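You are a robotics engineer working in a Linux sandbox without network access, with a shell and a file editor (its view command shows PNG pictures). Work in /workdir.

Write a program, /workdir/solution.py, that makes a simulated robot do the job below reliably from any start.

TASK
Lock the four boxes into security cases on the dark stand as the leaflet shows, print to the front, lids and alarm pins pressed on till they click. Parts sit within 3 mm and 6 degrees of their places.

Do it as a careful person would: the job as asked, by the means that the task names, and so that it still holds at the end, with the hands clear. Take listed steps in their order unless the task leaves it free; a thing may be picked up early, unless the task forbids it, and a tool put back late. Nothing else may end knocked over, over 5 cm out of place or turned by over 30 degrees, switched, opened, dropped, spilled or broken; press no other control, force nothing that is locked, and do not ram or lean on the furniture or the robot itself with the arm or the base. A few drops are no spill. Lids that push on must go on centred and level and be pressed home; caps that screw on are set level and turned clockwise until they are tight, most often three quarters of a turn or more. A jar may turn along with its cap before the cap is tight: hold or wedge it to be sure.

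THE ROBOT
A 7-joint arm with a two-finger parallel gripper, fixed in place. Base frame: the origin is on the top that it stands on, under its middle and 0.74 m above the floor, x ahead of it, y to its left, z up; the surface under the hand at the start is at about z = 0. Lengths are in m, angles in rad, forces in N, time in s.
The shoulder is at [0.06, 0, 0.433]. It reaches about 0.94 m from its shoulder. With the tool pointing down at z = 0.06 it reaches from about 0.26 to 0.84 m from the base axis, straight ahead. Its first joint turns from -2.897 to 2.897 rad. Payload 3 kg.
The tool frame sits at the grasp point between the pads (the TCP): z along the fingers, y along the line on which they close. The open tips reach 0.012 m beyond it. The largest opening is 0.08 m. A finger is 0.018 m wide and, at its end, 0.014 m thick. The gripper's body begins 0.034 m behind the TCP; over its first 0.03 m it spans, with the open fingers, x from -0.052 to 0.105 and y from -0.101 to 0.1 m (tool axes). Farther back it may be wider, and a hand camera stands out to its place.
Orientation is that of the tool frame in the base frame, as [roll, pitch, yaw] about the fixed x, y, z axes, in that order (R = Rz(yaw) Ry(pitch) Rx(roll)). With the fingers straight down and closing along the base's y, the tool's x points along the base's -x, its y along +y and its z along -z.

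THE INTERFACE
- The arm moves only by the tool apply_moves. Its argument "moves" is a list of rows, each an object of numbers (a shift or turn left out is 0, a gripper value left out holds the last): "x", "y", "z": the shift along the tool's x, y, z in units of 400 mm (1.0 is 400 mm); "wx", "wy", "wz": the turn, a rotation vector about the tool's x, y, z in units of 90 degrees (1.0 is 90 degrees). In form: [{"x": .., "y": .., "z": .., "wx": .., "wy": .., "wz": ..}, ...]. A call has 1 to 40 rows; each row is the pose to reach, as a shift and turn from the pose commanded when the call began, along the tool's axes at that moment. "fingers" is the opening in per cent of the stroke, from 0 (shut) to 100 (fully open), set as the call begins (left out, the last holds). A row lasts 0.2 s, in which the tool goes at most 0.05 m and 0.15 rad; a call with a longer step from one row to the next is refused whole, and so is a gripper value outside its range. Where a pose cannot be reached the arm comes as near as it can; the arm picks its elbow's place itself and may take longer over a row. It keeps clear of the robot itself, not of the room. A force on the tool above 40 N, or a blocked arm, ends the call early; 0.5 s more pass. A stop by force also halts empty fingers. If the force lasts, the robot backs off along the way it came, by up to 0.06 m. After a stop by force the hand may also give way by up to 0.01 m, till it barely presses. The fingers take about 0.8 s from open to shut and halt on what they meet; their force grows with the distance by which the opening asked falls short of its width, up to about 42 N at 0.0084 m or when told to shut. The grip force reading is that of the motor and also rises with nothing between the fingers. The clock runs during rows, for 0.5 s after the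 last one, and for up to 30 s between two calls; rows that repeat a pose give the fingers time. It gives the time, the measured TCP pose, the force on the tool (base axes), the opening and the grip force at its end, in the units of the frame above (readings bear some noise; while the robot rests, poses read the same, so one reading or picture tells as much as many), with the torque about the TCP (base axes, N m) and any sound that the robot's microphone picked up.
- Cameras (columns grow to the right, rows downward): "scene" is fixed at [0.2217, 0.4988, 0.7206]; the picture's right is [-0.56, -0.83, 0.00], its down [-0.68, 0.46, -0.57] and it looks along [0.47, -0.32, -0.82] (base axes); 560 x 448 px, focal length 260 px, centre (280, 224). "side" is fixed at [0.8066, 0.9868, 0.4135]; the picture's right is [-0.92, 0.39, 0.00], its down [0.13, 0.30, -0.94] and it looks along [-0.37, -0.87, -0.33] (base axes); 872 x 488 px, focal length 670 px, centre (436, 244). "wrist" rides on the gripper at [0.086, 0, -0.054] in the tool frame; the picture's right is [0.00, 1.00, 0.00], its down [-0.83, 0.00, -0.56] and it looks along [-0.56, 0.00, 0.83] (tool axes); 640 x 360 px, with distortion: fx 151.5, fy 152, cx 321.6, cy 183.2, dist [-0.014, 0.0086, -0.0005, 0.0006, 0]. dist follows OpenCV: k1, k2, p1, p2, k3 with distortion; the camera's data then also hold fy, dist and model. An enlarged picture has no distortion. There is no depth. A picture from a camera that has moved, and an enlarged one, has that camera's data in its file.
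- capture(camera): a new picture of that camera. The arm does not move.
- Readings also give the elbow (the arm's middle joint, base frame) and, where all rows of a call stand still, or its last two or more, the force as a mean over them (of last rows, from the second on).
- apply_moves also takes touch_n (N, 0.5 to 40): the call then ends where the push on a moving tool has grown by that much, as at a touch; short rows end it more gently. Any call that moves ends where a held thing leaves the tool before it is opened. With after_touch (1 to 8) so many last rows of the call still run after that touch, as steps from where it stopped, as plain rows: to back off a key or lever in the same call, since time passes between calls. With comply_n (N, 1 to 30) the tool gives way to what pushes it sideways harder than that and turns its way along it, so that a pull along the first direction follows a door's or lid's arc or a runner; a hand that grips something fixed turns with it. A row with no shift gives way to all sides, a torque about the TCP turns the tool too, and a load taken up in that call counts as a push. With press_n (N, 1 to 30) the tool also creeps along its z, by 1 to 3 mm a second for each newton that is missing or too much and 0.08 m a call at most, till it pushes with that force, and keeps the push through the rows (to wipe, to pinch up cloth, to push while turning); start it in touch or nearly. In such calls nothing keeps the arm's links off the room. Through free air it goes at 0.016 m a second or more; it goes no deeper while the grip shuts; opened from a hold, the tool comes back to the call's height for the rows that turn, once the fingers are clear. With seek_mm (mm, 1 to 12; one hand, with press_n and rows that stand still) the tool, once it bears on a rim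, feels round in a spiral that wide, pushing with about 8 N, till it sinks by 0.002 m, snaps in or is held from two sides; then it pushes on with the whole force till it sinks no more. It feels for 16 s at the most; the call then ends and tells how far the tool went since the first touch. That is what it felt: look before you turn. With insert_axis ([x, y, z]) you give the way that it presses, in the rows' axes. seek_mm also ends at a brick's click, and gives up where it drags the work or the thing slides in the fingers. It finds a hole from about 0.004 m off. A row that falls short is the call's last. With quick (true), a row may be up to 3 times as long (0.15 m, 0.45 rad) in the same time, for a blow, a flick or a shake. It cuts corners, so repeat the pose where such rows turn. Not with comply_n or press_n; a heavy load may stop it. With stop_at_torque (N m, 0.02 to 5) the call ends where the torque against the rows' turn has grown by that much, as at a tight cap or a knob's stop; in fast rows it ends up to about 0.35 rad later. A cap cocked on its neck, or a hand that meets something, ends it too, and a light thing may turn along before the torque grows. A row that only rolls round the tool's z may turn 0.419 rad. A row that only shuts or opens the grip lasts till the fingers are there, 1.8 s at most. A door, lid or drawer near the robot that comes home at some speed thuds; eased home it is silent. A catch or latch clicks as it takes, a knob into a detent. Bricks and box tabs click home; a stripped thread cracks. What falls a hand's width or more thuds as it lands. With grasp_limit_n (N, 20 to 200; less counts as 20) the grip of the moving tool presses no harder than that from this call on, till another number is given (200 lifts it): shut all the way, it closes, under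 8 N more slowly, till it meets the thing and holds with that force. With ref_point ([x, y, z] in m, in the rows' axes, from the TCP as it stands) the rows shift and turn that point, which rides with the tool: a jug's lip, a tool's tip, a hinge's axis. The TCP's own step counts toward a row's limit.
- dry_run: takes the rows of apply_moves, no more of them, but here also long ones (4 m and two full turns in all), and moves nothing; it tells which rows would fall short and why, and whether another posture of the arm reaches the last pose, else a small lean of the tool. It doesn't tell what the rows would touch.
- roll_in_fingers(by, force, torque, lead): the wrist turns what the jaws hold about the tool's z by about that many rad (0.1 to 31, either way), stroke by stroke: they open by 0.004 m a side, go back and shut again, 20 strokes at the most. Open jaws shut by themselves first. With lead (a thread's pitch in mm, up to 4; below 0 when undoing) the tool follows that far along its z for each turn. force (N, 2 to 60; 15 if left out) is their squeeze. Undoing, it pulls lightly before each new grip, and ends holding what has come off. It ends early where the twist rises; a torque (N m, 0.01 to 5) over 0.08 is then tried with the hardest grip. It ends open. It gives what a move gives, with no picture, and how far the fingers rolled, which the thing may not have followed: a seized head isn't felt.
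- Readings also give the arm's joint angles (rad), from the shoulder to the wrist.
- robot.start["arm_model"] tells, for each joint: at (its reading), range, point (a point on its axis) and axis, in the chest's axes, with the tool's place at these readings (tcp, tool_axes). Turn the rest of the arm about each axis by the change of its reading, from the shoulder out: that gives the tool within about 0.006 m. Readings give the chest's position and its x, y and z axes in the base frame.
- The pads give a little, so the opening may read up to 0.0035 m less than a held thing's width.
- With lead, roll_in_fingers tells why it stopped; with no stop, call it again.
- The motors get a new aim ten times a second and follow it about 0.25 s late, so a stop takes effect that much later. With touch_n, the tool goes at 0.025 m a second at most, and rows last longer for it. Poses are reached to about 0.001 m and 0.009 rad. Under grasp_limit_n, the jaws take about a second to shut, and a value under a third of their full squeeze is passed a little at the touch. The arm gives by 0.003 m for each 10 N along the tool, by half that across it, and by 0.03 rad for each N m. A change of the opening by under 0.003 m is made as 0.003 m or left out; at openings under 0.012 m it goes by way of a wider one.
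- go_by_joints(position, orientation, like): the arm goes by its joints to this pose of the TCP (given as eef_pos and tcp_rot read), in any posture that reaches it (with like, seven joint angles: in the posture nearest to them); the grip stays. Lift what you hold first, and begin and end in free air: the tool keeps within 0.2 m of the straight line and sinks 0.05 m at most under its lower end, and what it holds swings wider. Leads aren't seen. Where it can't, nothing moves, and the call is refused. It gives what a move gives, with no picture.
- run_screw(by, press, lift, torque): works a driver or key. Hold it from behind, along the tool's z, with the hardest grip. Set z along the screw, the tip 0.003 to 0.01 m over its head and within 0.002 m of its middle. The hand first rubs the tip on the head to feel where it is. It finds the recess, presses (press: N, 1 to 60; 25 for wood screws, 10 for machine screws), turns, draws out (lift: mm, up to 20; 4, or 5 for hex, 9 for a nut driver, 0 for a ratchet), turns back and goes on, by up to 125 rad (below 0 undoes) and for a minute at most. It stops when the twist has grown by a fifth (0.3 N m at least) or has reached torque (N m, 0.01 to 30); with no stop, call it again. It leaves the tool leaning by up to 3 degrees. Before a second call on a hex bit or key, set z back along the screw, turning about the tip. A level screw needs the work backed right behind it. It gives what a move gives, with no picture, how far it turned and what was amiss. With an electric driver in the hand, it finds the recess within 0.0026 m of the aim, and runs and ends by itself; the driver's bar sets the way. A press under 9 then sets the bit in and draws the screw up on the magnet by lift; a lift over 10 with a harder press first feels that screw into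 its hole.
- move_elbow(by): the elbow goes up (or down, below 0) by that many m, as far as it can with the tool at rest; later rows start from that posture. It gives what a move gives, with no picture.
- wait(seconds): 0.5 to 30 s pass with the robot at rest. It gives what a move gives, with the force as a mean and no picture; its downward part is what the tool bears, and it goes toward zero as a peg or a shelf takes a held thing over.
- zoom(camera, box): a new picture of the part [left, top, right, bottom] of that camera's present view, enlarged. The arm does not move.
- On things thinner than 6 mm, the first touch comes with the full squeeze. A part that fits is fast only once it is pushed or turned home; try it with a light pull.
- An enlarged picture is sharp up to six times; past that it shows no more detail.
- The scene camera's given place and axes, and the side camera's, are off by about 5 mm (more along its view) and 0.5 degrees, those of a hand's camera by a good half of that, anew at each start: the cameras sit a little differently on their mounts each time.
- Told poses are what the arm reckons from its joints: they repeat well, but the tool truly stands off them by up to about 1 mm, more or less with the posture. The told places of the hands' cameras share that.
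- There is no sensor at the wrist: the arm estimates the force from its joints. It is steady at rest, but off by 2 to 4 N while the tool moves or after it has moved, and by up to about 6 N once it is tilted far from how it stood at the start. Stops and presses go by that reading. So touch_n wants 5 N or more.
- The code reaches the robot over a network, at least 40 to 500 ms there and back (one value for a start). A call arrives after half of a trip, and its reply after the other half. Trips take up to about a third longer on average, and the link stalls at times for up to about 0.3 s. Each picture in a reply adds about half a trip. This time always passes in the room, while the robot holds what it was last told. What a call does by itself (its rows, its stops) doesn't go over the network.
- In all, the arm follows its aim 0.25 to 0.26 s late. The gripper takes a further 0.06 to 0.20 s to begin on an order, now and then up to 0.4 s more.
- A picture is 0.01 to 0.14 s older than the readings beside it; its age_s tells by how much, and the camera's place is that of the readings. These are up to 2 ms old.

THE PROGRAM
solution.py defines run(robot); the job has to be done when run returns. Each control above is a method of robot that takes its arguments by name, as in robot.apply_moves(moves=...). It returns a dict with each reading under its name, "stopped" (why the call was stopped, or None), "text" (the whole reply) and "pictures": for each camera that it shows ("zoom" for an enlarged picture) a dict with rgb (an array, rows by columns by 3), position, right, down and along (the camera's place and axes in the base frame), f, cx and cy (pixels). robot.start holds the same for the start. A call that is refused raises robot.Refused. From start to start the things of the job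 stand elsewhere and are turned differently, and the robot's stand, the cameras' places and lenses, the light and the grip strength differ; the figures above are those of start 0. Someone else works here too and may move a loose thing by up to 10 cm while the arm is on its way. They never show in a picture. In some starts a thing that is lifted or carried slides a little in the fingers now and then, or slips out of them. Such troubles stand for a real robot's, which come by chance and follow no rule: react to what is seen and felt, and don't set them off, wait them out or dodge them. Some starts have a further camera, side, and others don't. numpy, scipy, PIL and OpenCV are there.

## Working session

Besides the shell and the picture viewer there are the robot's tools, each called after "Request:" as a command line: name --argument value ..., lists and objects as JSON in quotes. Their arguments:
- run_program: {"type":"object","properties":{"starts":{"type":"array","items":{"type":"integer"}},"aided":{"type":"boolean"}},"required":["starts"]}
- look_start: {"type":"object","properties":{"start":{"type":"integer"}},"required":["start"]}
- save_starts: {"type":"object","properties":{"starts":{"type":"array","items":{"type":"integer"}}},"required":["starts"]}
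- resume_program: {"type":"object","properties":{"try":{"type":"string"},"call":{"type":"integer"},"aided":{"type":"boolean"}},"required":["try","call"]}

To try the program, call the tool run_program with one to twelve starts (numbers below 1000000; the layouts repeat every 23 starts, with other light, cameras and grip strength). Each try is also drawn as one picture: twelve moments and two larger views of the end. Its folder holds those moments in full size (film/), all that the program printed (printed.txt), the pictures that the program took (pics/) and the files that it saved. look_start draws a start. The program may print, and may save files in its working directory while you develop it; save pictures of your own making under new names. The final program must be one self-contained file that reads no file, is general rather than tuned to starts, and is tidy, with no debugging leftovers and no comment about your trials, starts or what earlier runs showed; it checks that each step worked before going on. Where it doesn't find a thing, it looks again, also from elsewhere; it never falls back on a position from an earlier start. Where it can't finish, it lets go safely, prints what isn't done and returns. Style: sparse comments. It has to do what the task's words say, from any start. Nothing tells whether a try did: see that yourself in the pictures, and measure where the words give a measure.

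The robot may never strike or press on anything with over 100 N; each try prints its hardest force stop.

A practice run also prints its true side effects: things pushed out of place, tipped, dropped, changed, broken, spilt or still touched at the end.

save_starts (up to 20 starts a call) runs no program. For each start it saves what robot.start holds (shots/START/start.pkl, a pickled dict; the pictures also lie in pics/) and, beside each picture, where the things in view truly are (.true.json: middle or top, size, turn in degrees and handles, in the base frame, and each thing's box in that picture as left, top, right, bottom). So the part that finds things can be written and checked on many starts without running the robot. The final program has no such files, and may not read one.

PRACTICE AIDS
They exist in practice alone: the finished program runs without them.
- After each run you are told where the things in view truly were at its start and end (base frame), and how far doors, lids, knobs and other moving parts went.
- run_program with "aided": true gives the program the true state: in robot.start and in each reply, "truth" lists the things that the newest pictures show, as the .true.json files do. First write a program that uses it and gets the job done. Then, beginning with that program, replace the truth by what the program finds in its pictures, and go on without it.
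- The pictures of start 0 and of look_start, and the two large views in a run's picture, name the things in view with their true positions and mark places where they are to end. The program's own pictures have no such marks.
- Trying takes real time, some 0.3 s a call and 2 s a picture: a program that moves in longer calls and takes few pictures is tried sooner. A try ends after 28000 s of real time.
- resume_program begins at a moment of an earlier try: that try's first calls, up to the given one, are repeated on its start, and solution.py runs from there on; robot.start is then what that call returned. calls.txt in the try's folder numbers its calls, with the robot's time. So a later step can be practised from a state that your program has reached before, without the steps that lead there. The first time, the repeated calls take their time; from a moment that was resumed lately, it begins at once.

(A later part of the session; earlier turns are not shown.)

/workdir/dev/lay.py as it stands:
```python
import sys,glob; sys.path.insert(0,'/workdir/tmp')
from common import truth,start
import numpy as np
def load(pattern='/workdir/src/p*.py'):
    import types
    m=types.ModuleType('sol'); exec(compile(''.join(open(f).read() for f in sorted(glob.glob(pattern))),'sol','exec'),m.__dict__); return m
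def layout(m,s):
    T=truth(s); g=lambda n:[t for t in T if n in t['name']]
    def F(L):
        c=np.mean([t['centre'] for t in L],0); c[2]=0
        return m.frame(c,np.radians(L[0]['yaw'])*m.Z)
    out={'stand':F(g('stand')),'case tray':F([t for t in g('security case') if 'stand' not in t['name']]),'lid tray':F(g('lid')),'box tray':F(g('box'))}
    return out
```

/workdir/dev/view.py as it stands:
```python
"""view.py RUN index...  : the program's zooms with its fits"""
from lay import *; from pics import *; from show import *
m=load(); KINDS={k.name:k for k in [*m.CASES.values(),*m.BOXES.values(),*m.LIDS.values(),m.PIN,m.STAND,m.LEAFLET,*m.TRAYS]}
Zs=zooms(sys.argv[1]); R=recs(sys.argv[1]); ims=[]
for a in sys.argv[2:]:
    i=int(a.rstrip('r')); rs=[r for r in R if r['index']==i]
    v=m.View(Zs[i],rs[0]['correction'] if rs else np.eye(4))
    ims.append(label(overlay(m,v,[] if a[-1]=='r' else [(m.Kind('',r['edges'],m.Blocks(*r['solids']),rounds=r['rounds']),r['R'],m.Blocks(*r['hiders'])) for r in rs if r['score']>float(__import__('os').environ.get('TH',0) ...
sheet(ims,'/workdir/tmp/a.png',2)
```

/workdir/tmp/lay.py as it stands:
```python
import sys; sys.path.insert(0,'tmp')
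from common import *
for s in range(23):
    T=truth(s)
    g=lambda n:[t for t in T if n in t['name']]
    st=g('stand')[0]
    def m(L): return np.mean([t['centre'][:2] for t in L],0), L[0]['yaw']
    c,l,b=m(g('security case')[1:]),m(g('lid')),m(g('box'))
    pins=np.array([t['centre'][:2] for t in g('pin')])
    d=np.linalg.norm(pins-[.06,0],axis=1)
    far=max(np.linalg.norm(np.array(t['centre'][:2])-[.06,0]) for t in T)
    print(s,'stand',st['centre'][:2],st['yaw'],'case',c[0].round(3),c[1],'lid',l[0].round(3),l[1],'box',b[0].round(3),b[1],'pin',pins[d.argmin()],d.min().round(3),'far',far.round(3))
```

```bash
cd /workdir; cat dev/lg.sh dev/sum.sh; grep -n "UPSET\|PRINT\|^pick\|^review\|search_round\|HUNT\|regrasp\|push_home" runs/034_start83/log.txt | cut -c1-170 | head -120
```

```text
#!/bin/bash
sed -n "$2" /workdir/runs/$1/log.txt | sed "s/'stops so far[^']*',\? \?//; s/'hardest press[^']*',\? \?//; s/; the commanded pose is now the measured one//" | grep -v 'EXTRA None \[\]' | cut -c1-${W:-170}
#!/bin/bash
# sum.sh RUN : events only
for r in "$@"; do echo "=== $r"; grep -n 'PRINT\|HUNT\|EXTRA\|REFUSED\|^pick\|^regrasp\|^push_home\|^search_round\|^review\|^correction' /workdir/runs/$r/log.txt | sed "s/'stops so far[^']*',\? \?//; s/'hardest press[^']*',\? \?//" | grep -v "EXTRA None \['heard: snap',\? \?\]\|EXTRA None \[\]" | sed 's/; commanded pose is now the measured one//; s/ tcp \[.*\] x \[[^]]*\]//' | cut -c1-${W:-150} | head -${N:-70}; done
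50:review 
77:UPSET none case tray
78:pick wide case cost 1.75 tcp [32.  0. 74.] x [ 0.97 -0.   -0.24]
97:pick wide case cost 1.10 tcp [ 0.  0. 72.] x [ 1. -0. -0.]
116:pick wide lid cost 0.13 tcp [ 8.  0. 14.] x [ 1. -0.  0.] ASIDE up [0. 0. 1.] at [215. 717.  23.]
134:pick tall case cost 0.72 tcp [ 16.  -0. 104.] x [ 0.93 -0.   -0.36]
156:pick tall case cost 0.04 tcp [-0.  0. 98.] x [1. 0. 0.]
176:UPSET box tray [ -5.9  99.8   0.    0.    0.  -16.1]
177:pick tall box cost 0.06 tcp [ 0.  0. 89.] x [1. 0. 0.]
180:PRINT the tall box is not where it was
184:review 
214:pick tall box cost 0.17 tcp [ 0.  0. 91.] x [0.97 0.   0.24]
233:pick tall box cost 0.30 tcp [ 0.  6. 91.] x [-0.    0.97 -0.24]
253:UPSET stand [   6.8  -99.6   -0.    -0.    -0.  -253.6]
254:pick wide box cost 0.39 tcp [-21.  -0.  58.] x [ 0.99 -0.    0.12]
266:PRINT the wide case is not where it was
282:review 
311:pick wide box cost 1.46 tcp [ 0.  0. 58.] x [-0.    0.99  0.12]
332:pick wide box cost 0.09 tcp [-0. -0. 58.] x [ 0.99  0.   -0.12]
354:pick wide lid cost 0.21 tcp [-16.   0.  16.] x [0.97 0.   0.24]
368:PRINT the wide case is not where it was
382:review 
407:pick wide lid cost 0.06 tcp [ 0.  0. 14.] x [1. 0. 0.]
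418:PRINT the wide case is not where it was
433:review 
461:pick wide lid cost 0.29 tcp [-8.  0. 16.] x [ 0.97 -0.   -0.24]
466:PRINT the wide lid is not where it was
470:review 
502:search_round wide lid [519.  25.   0.]
509:  HUNT [92, 93, 94] wide lid 0.83 at [471. -13.  14.] up [ 0.   -0.02  1.  ] ceil 0.045 cpu 24
512:  HUNT [92, 93, 94, 95, 96] wide lid 0.82 at [471. -13.  13.] up [-0.    0.03  1.  ] ceil 0.015 cpu 15
513:  (search_round cpu 47.1)
515:pick wide lid cost 0.34 tcp [ 0. -0. 14.] x [-1. -0.  0.]
539:pick wide lid cost 0.06 tcp [-0.  0. 14.] x [ 1. -0.  0.]
552:PRINT the wide case is not where it was
567:review 
593:pick wide lid cost 0.38 tcp [-16.   0.  16.] x [ 0.97 -0.   -0.24]
607:PRINT the wide case is not where it was
622:review 
653:pick wide lid cost 0.13 tcp [ 0.  0. 16.] x [ 0.97 -0.    0.24]
664:PRINT the wide case is not where it was
678:review 
703:pick wide lid cost 0.34 tcp [-8. -0. 17.] x [0.88 0.   0.47]
715:PRINT the wide case is not where it was
730:review 
754:pick wide lid cost 0.36 tcp [ 0.  0. 14.] x [-1.  0. -0.]
766:PRINT the wide case is not where it was
781:review 
801:pick wide lid cost 0.41 tcp [ 0.  0. 16.] x [-0.97  0.   -0.24]
822:UPSET lid tray [ -92.8  -10.3    0.     0.     0.  -100.7]
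823:pick tall lid cost 0.36 tcp [16.  0. 16.] x [ 0.97  0.   -0.24]
828:PRINT the tall lid is not where it was
832:review 
859:pick tall lid cost 0.66 tcp [11.  0. 14.] x [ 0. -1.  0.]
882:pick tall lid cost 0.66 tcp [11. -0. 14.] x [-0. -1. -0.]
894:PRINT the tall case is not where it was
909:review 
933:pick tall lid cost 1.18 tcp [11.  0. 16.] x [-0.   -0.97 -0.24]
945:PRINT the tall case is not where it was
961:review 
986:pick tall lid cost 0.07 tcp [-0. -0. 15.] x [ 0.99  0.   -0.12]
1011:PRINT the tall lid did not end in its place
1015:search_round tall lid [234. 402.   0.]
1028:  HUNT [200, 201, 202] tall lid 0.53 at [228. 328.  60.] up [ 0.07 -0.07 -0.99] ceil 0.045 cpu 28
1031:  HUNT [200, 201, 202, 203, 204] tall lid 0.47 at [228. 330.  66.] up [ 0.   -0.11 -0.99] ceil 0.065 cpu 22
1032:  HUNT [200, 201, 202] tall lid 0.53 at [228. 328.  63.] up [-0.04 -0.1  -0.99] ceil 0.130 cpu 64
1035:  HUNT [200, 201, 202, 205, 206] tall lid 0.47 at [227. 329.  65.] up [-0.   -0.19 -0.98] ceil 0.068 cpu 23
1036:  (search_round cpu 156.0)
1038:search_round tall lid [280. 460.   0.]
1054:  HUNT [207, 208, 209] tall lid 0.51 at [263. 354.  68.] up [-0.99 -0.03 -0.12] ceil 0.045 cpu 26
1057:  HUNT [207, 208, 209, 210, 211] tall lid 0.40 at [263. 354.  68.] up [-1.   -0.03 -0.09] ceil 0.036 cpu 21
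1058:  HUNT [207, 208, 209] tall lid 0.46 at [273. 391. 101.] up [-0.17 -0.86 -0.49] ceil 0.131 cpu 53
1061:  HUNT [207, 208, 209, 212, 213] tall lid 0.46 at [229. 331.  64.] up [-0.09 -0.11 -0.99] ceil 0.091 cpu 18
1062:  (search_round cpu 135.7)
1064:search_round tall lid [266. 210.   0.]
1077:  HUNT [214, 215, 216] tall lid 0.72 at [156. 175.  67.] up [-0.12  0.99  0.09] ceil 0.045 cpu 22
1080:  HUNT [214, 215, 216, 217, 218] tall lid 0.53 at [156. 142.  78.] up [-0.27  0.95 -0.17] ceil 0.059 cpu 16
1081:  HUNT [214, 215, 216] tall lid 0.74 at [155. 170.  73.] up [ 0.08 -0.98 -0.17] ceil 0.117 cpu 41
1084:  HUNT [214, 215, 216, 219, 220] tall lid 0.62 at [150. 131.  34.] up [-0.54 -0.83 -0.13] ceil 0.065 cpu 18
1085:  (search_round cpu 109.9)
1088:review 
1111:regrasp tall lid direct inf
1112:PRINT no grip on the tall lid
1116:review 
1138:regrasp tall lid direct inf
1139:PRINT no grip on the tall lid
1143:review 
1165:regrasp tall lid direct inf
1166:PRINT no grip on the tall lid
1170:review 
1192:UPSET stand [  -6.7  -95.6   -0.     0.     0.  -105.1]
1193:pick pin cost 0.80 tcp [ 0.  0. 17.] x [ 0.14 -0.81  0.57]
1204:PRINT the tall lid is not where it was
1221:review 
1253:pick pin cost 0.77 tcp [ 0. -0. 17.] x [ 0.14 -0.81  0.57]
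1276:pick pin cost 0.35 tcp [ 0. -0. 17.] x [ 0.44 -0.76  0.47]
1297:pick pin cost 0.30 tcp [ 0.  0. 16.] x [0.99 0.   0.12]
1320:PRINT Not in place: 1 x tall lid, 1 x pin.
```

```bash
cd /workdir; dev/lg.sh 034_start83 '176,213p;253,381p'
```

```text
UPSET box tray [ -5.9  99.8   0.    0.    0.  -16.1]
pick tall box cost 0.06 tcp [ 0.  0. 89.] x [1. 0. 0.]
  #89 t193 swing [426. 251. 134.] [ 0.6  0.4 -0.   2.5  0.   0.2 -1. ] dq 0.03 w51.5
  see[25] tall box 0.14 [ -0.1  11.8  -0.   -0.   -0.  -82.7] f537 [438.3 251.5   3.9] -95.1
PRINT the tall box is not where it was
  #91 t194 n1 z132.9   [-0.5 -0.1  0.6  1.2 -3.4 -2.9] F [-0. -1.  0.] w51.5
== advance after call 91
  #92 t195 n3 z176.6   [ 0.2 -0.6  0.   1.2 -3.4 -2.9] F [ 0. -3.  0.] w51.5
review 
  #93 t199 swing [252. 485. 276.] [ 1.1  0.1  0.1  2.4 -0.5  0.6 -1.5] dq 0.05 w51.5
  see[26] stand 0.78 [-0.9 -0.8 -1.  -2.  -3.4 27.3] f538 [195.5 459.2  -1. ] -92.9
  see[26] stand 0.21 [ 0.2 -6.8 -0.7 -1.  -2.7 68.5] f538 [205.5 463.7  -0.7] -100.5
  see[27] leaflet 0.98 [-10.    0.2   1.7   0.4  -0.9  -9.9] f164 [480.2 357.8   1.7] -90.3
  see[27] leaflet 0.50 [-4.4 -2.6 -0.9 -0.1  0.4 24.5] f164 [510.3 352.5  -0.9] -98.6
  see[27] leaflet 0.87 [ 2.  -5.5 -0.5 -0.2 -0.7 68.2] f164 [482.4 362.4  -0.5] -92.7
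  see[28] box tray 0.18 [-9.7 -2.   2.5 -0.1 -0.5 30.5] f342 [391.8 194.9   2.5] -90.6
  see[28] box tray 0.15 [  2.3   9.1   1.4  -0.2  -0.2 -22.7] f342 [398.7 208.1   1.4] -83.6
  see[28] box tray 0.17 [-5.7 -6.8  0.   1.8 -1.3 16.4] f342 [351.3 203.6   0. ] -96.3
  see[29] box tray 0.77 [-1.5 -0.5 -0.5  0.3  1.3 35.2] f237 [284.9 194.7  -0.5] -89.8
  see[29] box tray 0.53 [  7.8  -2.8   0.6   0.4   1.5 -89.1] f237 [287.7 201.    0.6] -86.9
  see[29] box tray 0.30 [ 4.8  0.2  2.1 -0.8  2.2 76.1] f237 [276.6  84.4   2.1] -97.4
  see[30] wide box 0.84 [-0.5  0.   0.  -0.  -0.1  0.4] f452 [245.6 245.8   4.1] -89.8
  see[30] wide box 0.90 [-0.5 -0.1  0.   0.  -0.2 -1.5] f452 [245.7 146.2   4. ] -89.7
  see[30] tall box 0.83 [-0.4  0.2  0.   0.1 -0.2 -8. ] f452 [325.3 246.1   4. ] -89.8
  see[30] tall box 0.95 [-0.7 -0.3  0.  -0.1 -0.   3.4] f452 [325.4 146.8   4. ] -90.0
  see[30] pin 0.90 [-0.3  0.3 -0.   0.  -0.  -0. ] f452 [180.4 269.9  36.9] -89.8
  see[30] pin 0.88 [-0.3  0.1 -0.   0.   0.   0. ] f452 [180.4 219.9  36.9] -89.8
  see[30] pin 0.86 [-0.2  0.  -0.   0.   0.  -0. ] f452 [180.5 169.9  36.9] -89.8
  see[30] pin 0.83 [-0.2 -0.2 -0.   0.   0.  -0. ] f452 [180.4 119.8  36.9] -89.8
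  see[31] case tray 0.84 [-3.1 -3.1 -1.1  0.2 -1.8 24.7] f525 [250.1 756.2  -1.1] -90.0
  see[31] wide lid 0.82 [ 0.3 -0.8  0.  -0.2  0.   0.6] f525 [214.6 716.9  22.4] -179.7
  see[32] lid tray 0.80 [ 0.4 -0.5 -0.9 -0.6 -1.  28.9] f441 [378.5 463.4  -0.9] -99.9
  see[32] lid tray 0.21 [-6.2 11.1 -0.  -0.3 -0.2 74. ] f441 [375.7 469.4  -0. ] -107.2
  see[32] wide lid 0.85 [ 0.3 -0.2 -0.   0.2 -0.  -2.3] f441 [351.5 543.9  11.9] -99.8
  see[32] tall lid 0.86 [-0.  -0.3  0.  -0.  -0.   3.6] f441 [430.6 530.1  12.1] -100.0
  see[32] tall lid 0.86 [ -0.1   0.3  -0.   -0.    0.1 -12.5] f441 [409.1 407.   11.9] -100.0
  (review cpu 4.4)
== advance after call 100
UPSET stand [   6.8  -99.6   -0.    -0.    -0.  -253.6]
pick wide box cost 0.39 tcp [-21.  -0.  58.] x [ 0.99 -0.    0.12]
  #130 t262 swing [246. 266. 102.] [ 1.1  0.3 -0.1  2.8 -0.3  0.1 -0.4] dq 0.01 w53.6
  see[39] wide box 0.83 [ 1.9 -0.1  0.1  0.1 -0.7  0.8] f454 [245.5 244.    4.2] -89.8
  #132 t264 n2 z82.2 o37  [ 0.3 -0.3 -0.1  1.2  1.7 -4.1] F [-1. -1.  1.] w37.6
  #133 t266 n4 z62.2   [ 0.2  0.3  0.  -0.8  1.6 -4.1] F [-2. -0.  2.] w37.6 9
  #134 t267 n1 z62.2 o0  [ 0.2  0.3  0.   1.2  1.7 -4.1] F [-2. -0.  2.] w23.6
put 
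  #135 t269 n7 z200.2   [-0.1 -0.2  0.2  1.2  1.7 -4.1] F [-3. -1. -1.] w23.6
  #136 t271 swing [ 48. 437. 184.] [1.5 0.2 0.1 2.5 0.  0.5 0.3] dq 0.06 w23.6
  #137 t272 n3 z159.6   [-0.2  0.1 -0.2 -2.3 -2.   3.6] F [-1.  0. -0.] w23.6
  held[40] wide box 0.85 [ 0.  -0.9 -0.1 -0.5  0.9  0.1] True
  see[40] stand 0.05 [-1.2  4.6  0.3  0.  -0.1 -2.1] f291 [101.2 457.4  -1.1] -107.7
PRINT the wide case is not where it was
  #139 t274 n1 z159.6   [-0.2  0.1  0.1 -2.3 -2.   3.6] F [-1.  0. -1.] w23.6
== advance after call 139
put 
  #140 t277 n3 z192.6   [-0.1 -0.3  0.4 -2.3 -2.   3.6] F [-3. -1. -0.] w23.6
  #141 t280 swing [460. -40. 168.] [ 0.1  0.2 -0.2  2.6 -0.1  0.4 -0.5] dq 0.02 w23.6
  #142 t281 n5 z82.9   [-0.  -0.1 -0.3  2.8 -1.   2.3] F [-0. -3.  0.] w23.6
  held[41] wide box 0.88 [-0.1  0.3  0.2 -0.7 -0.4  0.8] True
  #144 t283 n2 z74.1   [-0.1 -0.   0.5  3.6 -1.2  1.4] F [-1. -3. -0.] w23.6
  #145 EXTRA stopped in row 6: the force on the tool changed by as much as was asked; the commanded pose now lies on the row's line, as far along as the tool got ["stoppe
  #145 t285 n6 z56.1  FAIL [ 0.3 -0.   2.1  2.2  1.5 -0.6] F [-2. -2.  0.] w23.6 8
  #146 t286 n1 z58.2 o37  [-0.1  0.   0.   0.   0.   0. ] F [-2. -2.  0.] w36.6
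  #147 t288 n3 z98.2   [-0.5  0.2  0.3 -0.  -0.   0. ] F [ 0. -2. -1.] w36.6
  see[42] wide box 0.89 [-0.6 -0.6  0.5 -0.3 -0.  -0.9] f455 [442.3 -49.6   0.5] -152.6
== advance after call 148
  #149 t290 n5 z177.8   [-0.2  0.2  0.1 -0.4 -1.3  0.1] F [-1. -2. -4.] w36.6
review 
  #150 t294 swing [189. 374. 372.] [ 1.1 -0.4  0.2  2.6  0.1  0.9  0.6] dq 0.03 w36.6
  see[43] stand 0.22 [-0.8  0.6 -1.1  4.6 -1.4 60.1] f326 [113.1 470.3  -1.1] -95.6
  see[43] stand 0.18 [ -2.5  10.5   0.6  -1.2  -0.3 -64.2] f326 [135.2 453.5   0.6] -107.7
  see[43] stand 0.10 [10.4  6.5 -0.8  1.4 -0.4 37. ] f326 [102.1 473.5  -0.8] -111.9
  see[44] stand 0.58 [-0.1 -0.8  0.4 -0.8 -3.3  8.7] f242 [195.6 457.8   0.4] -93.1
  see[44] stand 0.18 [-10.2  -6.9   1.   -0.2  -0.2  53.7] f242 [177.1 461.5   1. ] -105.5
  see[44] stand 0.17 [ -1.    0.8  -1.3   0.9   0.1 -51.7] f242 [176.9 462.8  -1.3] -76.6
  see[46] leaflet 0.95 [  1.9  -1.8   2.4  -1.   -1.6 -13.6] f253 [482.1 357.9   2.4] -90.3
  see[46] leaflet 0.37 [-7.9  7.6 -0.3 -0.8  0.1 68.1] f253 [478.5 320.5  -0.3] -78.8
  see[46] leaflet 0.45 [-10.4  -1.   -0.2  -0.1  -0.2  59.5] f253 [525.3 370.1  -0.2] -99.9
  see[47] box tray 0.78 [-0.5  0.4 -1.6 -1.4  4.7 28.5] f360 [285.4 195.2  -1.6] -89.6
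  see[47] box tray 0.44 [  8.3  -7.6  -0.4   1.4  -0.4 -83.8] f360 [286.7 201.3  -0.4] -86.1
  see[47] box tray 0.22 [-7.4 -2.8  0.3 -0.8 -0.  67.3] f360 [291.7 182.5   0.3] -97.4
  see[47] wide box 0.79 [ 0.9 -1.   0.   0.1  0.1 -1.5] f360 [245.2 145.7   4.1] -89.7
  see[47] pin 0.94 [-0. -0. -0.  0. -0.  0.] f360 [180.6 270.2  36.9] -89.6
  see[47] pin 0.92 [ 0.2 -0.1 -0.   0.  -0.   0. ] f360 [180.7 220.   36.9] -89.6
  see[47] pin 0.90 [ 0.1 -0.1 -0.   0.  -0.   0. ] f360 [180.8 170.   36.9] -89.6
  see[47] pin 0.87 [ 0.  -0.1 -0.   0.  -0.   0. ] f360 [180.9 120.1  36.9] -89.6
  see[48] wide box 0.97 [-0.8 -2.3 -0.   0.2  0.3 -0.5] f600 [441.9 -47.2   0.5] -152.6
  see[49] case tray 0.88 [ 0.   0.3 -0.   0.3 -1.  25.1] f603 [250.4 756.2  -0. ] -90.0
  see[49] wide lid 0.84 [ 0.2 -0.5  0.  -0.2  0.1  2.7] f603 [214.7 717.4  22.4] -179.6
  see[50] lid tray 0.83 [ 0.1  0.5 -0.   0.4 -2.5 21.5] f602 [379.  463.2  -0. ] -100.1
  see[50] lid tray 0.27 [-4.3 10.2  1.2  0.6  0.6 58.4] f602 [373.6 467.7   1.2] -108.0
  see[50] wide lid 0.81 [ 0.1  0.2 -0.   0.1 -0.1  0.8] f602 [352.5 543.7  11.9] -100.1
  see[50] tall lid 0.76 [-0.1 -0.3 -0.   0.1 -0.1  4.7] f602 [431.1 529.8  12. ] -100.0
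  see[50] tall lid 0.83 [-0.2  0.2 -0.   0.1 -0.   5.2] f602 [409.5 406.8  11.9] -99.9
  (review cpu 4.1)
== advance after call 158
pick wide box cost 1.46 tcp [ 0.  0. 58.] x [-0.    0.99  0.12]
  #159 t309 swing [245. 146. 102.] [-0.3  0.4  0.6  2.9 -2.2  0.3 -0.7] dq 0.02 w36.6
  #160 t310 n1 z102.1 o80  [-0.3 -0.   0.  -0.3  0.4 -0.7] F [ 1. -4.  1.] w79.7
  see[51] wide box 0.78 [ 0.1  0.4 -0.5  0.3 -0.1 -4.5] f603 [245.7 145.5   3.6] -89.9
  #162 t311 n2 z81.6 o80  [ 0.2  0.2 -0.  -0.1  0.7  3.8] F [-1. -0.  1.] w79.7
  #163 t313 n5 z61.6   [ 0.2  0.2  0.2 -0.1  0.7  3.8] F [-1.  0.  2.] w79.7 9
  #164 t314 n1 z61.6 o0  [-0.   0.2  0.1 -0.1  0.7  3.8] F [-1.  0.  2.] w70.7
put 
  #165 t317 n5 z154.6   [-0.4  0.1 -0.5 -0.1  0.7  3.8] F [ 1. -1. -4.] w70.7
  #166 t321 swing [159. 530. 216.] [ 1.5  0.3 -0.1  2.3 -0.2  0.5 -1.5] dq 0.06 w70.7
  #167 t322 n4 z161.0   [-0.1  0.2  0.4 -0.3  2.2 -2.3] F [-1. -0. -0.] w70.7
  held[52] wide box 0.89 [-0.1 -0.4  0.7 -0.1 -0.7  0. ] True
  see[52] stand 0.74 [-1.1 -0.  -1.3  0.  -0.1  3.2] f363 [195.7 458.9  -1.3] -92.9
  see[52] wide case 0.71 [ 0.   0.1  0.1 -0.2  0.2  5.9] f363 [159.4 530.8   6.8] -92.6
  #169 t325 n2 z151.5   [-0.1  0.6  0.3 -0.7  2.7 -2.4] F [-3. -0.  0.] w70.7
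  #170 t327 n7 z131.5   [-0.1 -0.2 -0.1 -0.7  2.7 -2.4] F [ 0. -1.  1.] w70.7 8
  #171 t329 n8 z92.0   [ 0.   0.1 -0.4 -0.7  2.7 -2.4] F [ 0. -2. -0.] w70.7 10
  #172 t330 n1 z92.0 o80  [ 0.  -0.  -0.3 -0.7  2.7 -2.4] F [ 0. -2.  0.] w80.1
  #173 t331 n3 z132.0   [ 0.3 -0.7 -0.2 -0.7  2.7 -2.4] F [-0. -2. -2.] w80.1
  see[53] wide box 0.91 [-0.2  0.4  0.9  6.  -0.5 -4.6] f603 [159.8 531.   11.7] -92.8
== advance after call 174
pick wide box cost 0.09 tcp [-0. -0. 58.] x [ 0.99  0.   -0.12]
  #175 t334 n2 z150.0   [ 0.3 -0.5  0.3 -0.7  2.7 -2.4] F [-1. -1. -2.] w80.1
  #176 t338 swing [442. -47. 173.] [-0.6  0.2  0.5  2.8  0.   0.1 -0.7] dq 0.05 w80.1
  #177 t340 n4 z118.5 o37  [-0.3 -0.7  0.2  2.   3.8 -0.6] F [ 0. -0. -2.] w37.1
  see[54] wide box 0.90 [ 1.7  2.1  0.6 -0.1  0.5  2.5] f491 [441.4 -49.8   1.2] -152.5
  #179 t341 n3 z79.2 o37  [-0.2  0.1 -0.5  1.7  4.2 -3.1] F [-0. -2.  2.] w37.1
  #180 t343 n5 z59.2   [-0.1 -0.6  0.3 -0.1  3.3 -3.3] F [-2. -2.  0.] w37.1 9
  #181 t344 n1 z59.2 o0  [-0.1 -0.5  0.3  0.9  1.5 -3.3] F [-2. -2.  1.] w23.6
put 
  #182 t347 n5 z137.2   [-0.3 -0.1  0.  -0.1  3.3 -3.3] F [-1.  1.  0.] w23.6
  #183 t350 swing [153. 405. 200.] [ 1.2  0.1  0.1  2.7  0.   0.2 -0.2] dq 0.09 w23.6
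  #184 t351 n3 z159.7   [ 0.1 -0.  -0.2  0.1  1.6 -3.5] F [-0. -3.  1.] w23.6
  held[55] wide box 0.84 [ 0.2 -0.5  1.6 -0.1  0.2 -0.6] True
  see[55] stand 0.38 [ 0.4  0.5  0.4  0.2  0.4 -5.2] f271 [196.2 458.5  -0.9] -93.2
  see[55] wide case 0.76 [-0.1 -0.  -0.1  0.1  0.2  3. ] f271 [153.1 405.9   7. ] -93.0
  #186 t353 n2 z152.6   [-0.5  0.   0.1 -0.7  2.   0.4] F [ 0. -2.  1.] w23.6
  #187 t355 n7 z132.6   [ 0.3 -0.2  0.2 -0.7  2.  -0.6] F [-0. -3.  1.] w23.6 8
  #188 t358 n8 z93.1   [ 0.5  0.   0.4 -0.7  2.  -0.6] F [ 1. -0. -1.] w23.6 10
  #189 t359 n1 z93.1 o37  [ 0.4  0.1  0.1 -0.7  2.  -0.6] F [ 0. -0. -0.] w36.6
  #190 t360 n3 z133.1   [ 0.  -0.7  0.1 -0.7  2.  -0.6] F [ 1. -1. -0.] w36.6
  see[56] wide box 0.85 [-0.   0.1  0.6 -0.9  0.6  4. ] f500 [153.3 405.9  11.6] -92.8
== advance after call 191
pick wide lid cost 0.21 tcp [-16.   0.  16.] x [0.97 0.   0.24]
  #192 t362 n2 z151.1   [-0.1 -0.6  0.3 -0.7  2.  -0.6] F [ 0.  0. -1.] w36.6
  #193 t365 swing [355. 559. 157.] [ 1.   0.8  0.1  1.7 -0.1  1.  -0.2] dq 0.02 w36.6
  #194 t366 n5 z87.7 o46  [-0.1 -0.3 -0.3 -4.9 -2.2 -2.8] F [-1. -1.  0.] w45.6
  see[57] wide lid 0.77 [ 0.4  0.2 -0.3 -0.  -0.4  3. ] f405 [352.6 543.3  11.6] -99.9
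  #196 t368 n3 z47.4 o46  [ 0.2 -0.6  0.1  1.1  0.9  1.2] F [-0.  0.  1.] w45.6
  #197 t370 n5 z27.4   [-0.2  0.3  0.   1.1  0.9  1.2] F [ 1. -0.  2.] w45.6 9
  #198 t371 n1 z27.4 o0  [-0.2  0.2  0.1  1.1  0.9  1.2] F [ 1. -0.  2.] w33.2
put 
  #199 t373 n7 z165.4   [-0.6 -0.7  0.3  1.1  0.9  1.2] F [-1. -2. -1.] w33.2
  #200 t375 swing [154. 421. 150.] [ 1.3  0.3  0.1  2.4 -0.1  0.6 -0.1] dq 0.04 w33.2
  #201 t377 n3 z124.8   [-0.3  0.1  0.2  2.8 -0.4 -3.2] F [-2.  0.  0.] w33.2
  held[58] wide lid 0.74 [ 0.5 -0.1  0.7 -0.1  0.5  0.6] True
  see[58] stand 0.31 [ 0.6 -0.4  0.1  0.   0.3  4.8] f223 [195.8 457.9  -0.8] -92.9
PRINT the wide case is not where it was
  #203 t379 n1 z124.8   [-0.3 -0.   0.2  2.8 -0.4 -3.2] F [-2.  0.  0.] w33.2
== advance after call 203
put 
  #204 t381 swing [ 13. 571. 118.] [1.4 0.7 0.2 2.  0.1 0.7 0.8] dq 0.01 w33.2
  #205 t382 n5 z48.4   [-0.3 -0.1 -0.3  4.5  0.2  3.6] F [-0. -1. -1.] w33.2
  held[59] wide lid 0.82 [-0.1 -0.2 -0.1 -0.2  0.2  1.3] True
  #207 t384 n2 z39.3   [-0.   0.4 -0.3  3.   1.8  2.2] F [-2. -3. -1.] w33.2
  #208 t386 n6 z21.3   [-0.1  0.2  1.1  2.3  2.5  2.2] F [-1. -2.  3.] w33.2 8
  #209 t387 n1 z21.3 o46  [-0.1  0.1 -0.2  2.3  2.5  2.2] F [-0. -2.  0.] w46.2
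  #210 t388 n3 z61.3   [-0.1 -0.3 -0.1  3.6  1.   2.2] F [ 0. -1. -2.] w46.2
  see[60] wide lid 0.88 [ 0.3 -0.  -0.1  0.  -0.6 -0.7] f350 [  1.1 560.3   6.9] -138.2
== advance after call 211
  #212 t391 n7 z179.0   [ 0.1 -0.3  0.3  3.6  1.   2.2] F [-2. -1. -3.] w46.2
```

```bash
cd /workdir/dev; python view.py 034_start83 38r 40r 44r 52r 55r 58r; cd ..; dev/lg.sh 034_start83 '134,175p;214,252p'
```

```text
pick tall case cost 0.72 tcp [ 16.  -0. 104.] x [ 0.93 -0.   -0.36]
  #57 t137 n5 z153.3   [ 0.3 -0.1  0.1  3.7 -2.7  3.1] F [-2. -4. -1.] w46.2
  #58 t141 swing [289. 814. 148.] [ 1.2  1.3  0.1  0.9 -0.   0.6 -0.3] dq 0.07 w46.2
  #59 t142 n1 z148.0 o52  [-0.4 -0.1 -0.2 -2.6  0.9  2.2] F [ 0. -1. -0.] w52.2
  see[19] tall case 0.87 [-0.7  1.5 -0.7  2.1  1.5 -5.1] f426 [290.9 830.3   2.8] -90.0
  #61 t143 n2 z127.2 o52  [ 0.1 -0.2 -0.3 -4.1  3.   7.2] F [ 0. -2.  1.] w52.2
  #62 t144 n4 z107.2   [-0.1 -0.1  0.1 -2.1  2.1 -2.1] F [-0. -2.  3.] w52.2 9
  #63 t146 n1 z107.2 o0  [-0.2 -0.1 -0.1 -4.1  3.  -1.8] F [-0. -2.  3.] w39.4
put 
  #64 t149 n7 z230.2   [-0.3 -0.4  0.1 -4.1  3.  -1.8] F [-0. -2. -2.] w39.4
  #65 t152 swing [238. 510. 224.] [ 0.8  0.3  0.4  2.5 -0.   0.  -0.3] dq 0.03 w39.4
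  #66 t154 n4 z154.2   [ 0.4 -0.2  0.1 -0.2 -1.8 -2.8] F [-2. -2.  0.] w39.4
  held[20] tall case 0.72 [-0.  -0.3  0.6  2.2 -0.9 -0.5] True
  see[20] stand 0.74 [-0.5  0.4 -0.1  0.3 -0.1  6.5] f282 [196.3 458.8  -1.3] -92.6
  #68 t156 n2 z145.7   [-0.6 -0.1  0.3 -1.2 -3.7 -0.5] F [-1. -3.  1.] w39.4
  #69 t158 n8 z125.7   [ 0.5  0.3 -0.1 -3.2 -3.6 -2.5] F [-1. -2.  1.] w39.4 8
  #70 t160 n3 z111.7   [-0.   0.1 -0.2 -1.2 -3.7 -0.5] F [-0. -0.  2.] w39.4 10
  #71 t161 n1 z111.7 o52  [-0.   0.1 -0.1 -1.2 -3.7 -0.5] F [-0. -0.  2.] w52.4
  #72 t162 n3 z151.7   [-0.2 -0.  -0.3 -1.2 -3.7 -0.5] F [-1. -2. -2.] w52.4
  see[21] tall case 0.77 [-0.5  0.8  0.2  1.5  2.4  0. ] f427 [240.2 527.4   6.9] -92.6
  (put cpu 2.1)
== advance after call 73
pick tall case cost 0.04 tcp [-0.  0. 98.] x [1. 0. 0.]
  #74 t167 swing [290. 705. 156.] [ 1.3  1.  -0.1  1.3  0.1  0.9 -0.3] dq 0.01 w52.4
  see[22] tall case 0.75 [ 0.   1.2 -0.9  1.4  2.  -1.6] f508 [290.8 705.    2.5] -90.0
  #76 t168 n3 z120.5 o52  [ 0.1  0.2 -0.3 -1.  -1.   2.6] F [ 1. -2. -1.] w52.4
  #77 t170 n5 z100.5   [-0.  -0.4 -0.3 -1.  -1.   2.6] F [-2. -2.  1.] w52.4 9
  #78 t172 n1 z100.5 o0  [-0.1 -0.3  0.2 -1.  -3.   2.6] F [-2. -2.  1.] w39.4
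put 
  #79 t174 n5 z193.5   [-0.  -0.3 -0.1 -1.  -1.   1.6] F [-2. -1. -3.] w39.4
  #80 t177 swing [234. 402. 232.] [ 1.1  0.1  0.   2.6 -0.   0.5 -0.4] dq 0.03 w39.4
  #81 t179 n5 z147.6   [ 0.4  0.5  0.1 -2.3  3.7  3.3] F [ 0. -0.  1.] w39.4
  held[23] tall case 0.82 [ 0.2 -0.6 -0.1 -1.7 -1.7 -0.3] True
  see[23] stand 0.69 [ 0.6 -0.1  0.4 -0.2 -0.  -7.1] f283 [196.2 458.2  -1. ] -93.0
  #83 t182 n2 z138.9   [-0.4  0.1  0.1 -0.4  5.1  2.7] F [-1. -1.  1.] w39.4
  #84 t184 n8 z118.9   [-0.2  0.4 -0.  -0.4  5.1  2.7] F [-2. -2.  0.] w39.4 8
  #85 t185 n3 z104.9   [-0.4  0.2  0.2 -0.4  5.1  2.7] F [-0. -1.  1.] w39.4 10
  #86 t186 n1 z104.9 o52  [-0.1 -0.  -0.1  1.3 -0.1  2.7] F [ 0. -2.  1.] w51.5
  #87 t187 n3 z144.9   [ 0.2 -0.7 -0.1  1.2 -2.1  2.7] F [ 1. -0.  0.] w51.5
  see[24] tall case 0.76 [-0.8 -0.2 -0.1  1.1  3.6  2.2] f470 [233.1 402.    6.9] -92.9
  (put cpu 2.4)
== advance after call 88
pick tall box cost 0.17 tcp [ 0.  0. 91.] x [0.97 0.   0.24]
  #101 t208 swing [326. 246. 135.] [ 1.1  0.3 -0.3  2.7 -0.3  0.4 -0.5] dq 0.07 w51.5
  see[33] tall box 0.85 [ 1.7  0.1 -0.4 -0.4 -0.4  2.7] f603 [325.5 244.4   3.6] -89.6
  #103 t210 n2 z114.5 o43  [ 0.1 -0.9 -0.3 -3.9  1.4 -2.2] F [-2. -0.  1.] w42.5
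  #104 t211 n5 z94.5   [ 0.   0.   0.1 -3.9  1.4 -2.2] F [-2. -1.  1.] w42.5 9
  #105 t213 n1 z94.5 o0  [ 0.  -0.1  0.2 -1.9 -0.7 -1.7] F [-2. -1.  1.] w30.4
put 
  #106 t215 n7 z217.5   [-0.2 -0.3 -0.3 -0.9 -1.7 -1.4] F [-2.  2. -2.] w30.4
  #107 t217 swing [232. 402. 220.] [ 1.1  0.2  0.   2.4 -0.1  0.8 -0.2] dq 0.04 w30.4
  held[34] tall box 0.87 [ 0.  -0.9  0.  -0.6 -0.1  0.1] True
  see[34] stand 0.75 [ 0.5  1.  -0.6  0.3  0.1 -1.3] f347 [196.5 458.6  -0.6] -93.0
  see[34] tall case 0.69 [ 0.1 -0.1 -0.   0.1  0.1 -1.2] f347 [233.5 401.6   7.4] -93.1
  #109 t219 n2 z216.2   [ 0.3  0.3  0.3 -3.7  2.7  3. ] F [-2. -0.  1.] w30.4
  #110 t221 n8 z196.2   [ 0.3 -0.2  0.4 -1.7  2.6  3. ] F [-0. -2.  1.] w30.4 8
  #111 t225 n15 z124.7   [ 0.3 -0.2  0.2 -1.7  2.6  3. ] F [-0. -1. -1.] w30.4 10
  #112 t226 n1 z124.7 o43  [ 0.3 -0.1  0.3 -1.7  2.6  3. ] F [-0. -1. -0.] w42.5
  #113 t227 n3 z164.7   [ 0.1 -0.7 -0.2 -1.7  2.6  3. ] F [-1. -0. -4.] w42.5
  see[35] tall box 0.84 [ 0.2 -0.3  0.4  1.6  1.9 -1.4] f603 [233.1 401.4  11.8] -93.2
== advance after call 114
pick tall box cost 0.30 tcp [ 0.  6. 91.] x [-0.    0.97 -0.24]
  #115 t234 swing [332. 147. 135.] [ 0.3  0.2  0.2  2.8  0.2  0.3 -2.9] dq 0.05 w42.5
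  #116 t235 n1 z134.9 o53  [ 0.1 -0.2 -0.2  1.7 -0.7 -1. ] F [-2. -0. -1.] w53.6
  see[36] tall box 0.91 [ 1.4  0.7 -0.6  0.9  0.1  0.8] f513 [326.1 145.4   3.5] -89.9
  #118 t236 n2 z114.3 o53  [-0.3  0.3  0.   1.6  2.2 -1.9] F [-0. -2.  0.] w53.6
  #119 t238 n5 z94.3   [-0.4  0.1 -0.3  1.6  2.2 -1.9] F [ 1. -2. -0.] w53.6 9
  #120 t239 n1 z94.3 o0  [-0.2  0.1 -0.2  1.6  2.2 -1.9] F [ 1. -2. -1.] w40.5
put 
  #121 t242 n7 z217.3   [ 0.1 -0.5 -0.2  1.6  0.2 -1.9] F [-0. -2. -3.] w40.5
  #122 t244 swing [247. 527. 220.] [ 0.9  0.4  0.2  2.1  0.2  0.7 -2.1] dq 0.05 w40.5
  held[37] tall box 0.83 [ 0.1 -0.1  0.3 -0.9 -0.3  0.3] True
  see[37] stand 0.72 [-0.6 -0.3 -0.8 -0.4 -0.4 -0.3] f276 [196.2 459.2  -1.4] -93.0
  see[37] tall case 0.71 [-0.2  0.1 -0.1 -0.2  0.   6. ] f276 [239.9 527.2   6.5] -92.7
  #124 t246 n2 z215.6   [ 0.1  0.6  0.1  0.9  1.6 -4.6] F [ 1. -2. -1.] w40.5
  #125 t248 n8 z195.6   [ 0.1 -0.3 -0.1  2.8  1.5 -5.1] F [-0. -2. -0.] w40.5 8
  #126 t252 n15 z124.1   [ 0.3 -0.3 -0.1  2.8  1.5 -5.1] F [-1. -3. -2.] w40.5 10
  #127 t253 n1 z124.1 o53  [-0.1 -0.2 -0.1  2.7  0.5 -5.1] F [-1. -4. -2.] w53.6
  #128 t254 n3 z164.1   [-0.9 -0.8  0.4  2.7  0.5 -5.1] F [ 0. -1. -1.] w53.6
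  see[38] tall box 0.86 [ 0.4  0.7  0.9 -2.6  0.7 -5. ] f581 [240.6 526.7  11.4] -93.0
== advance after call 129
```

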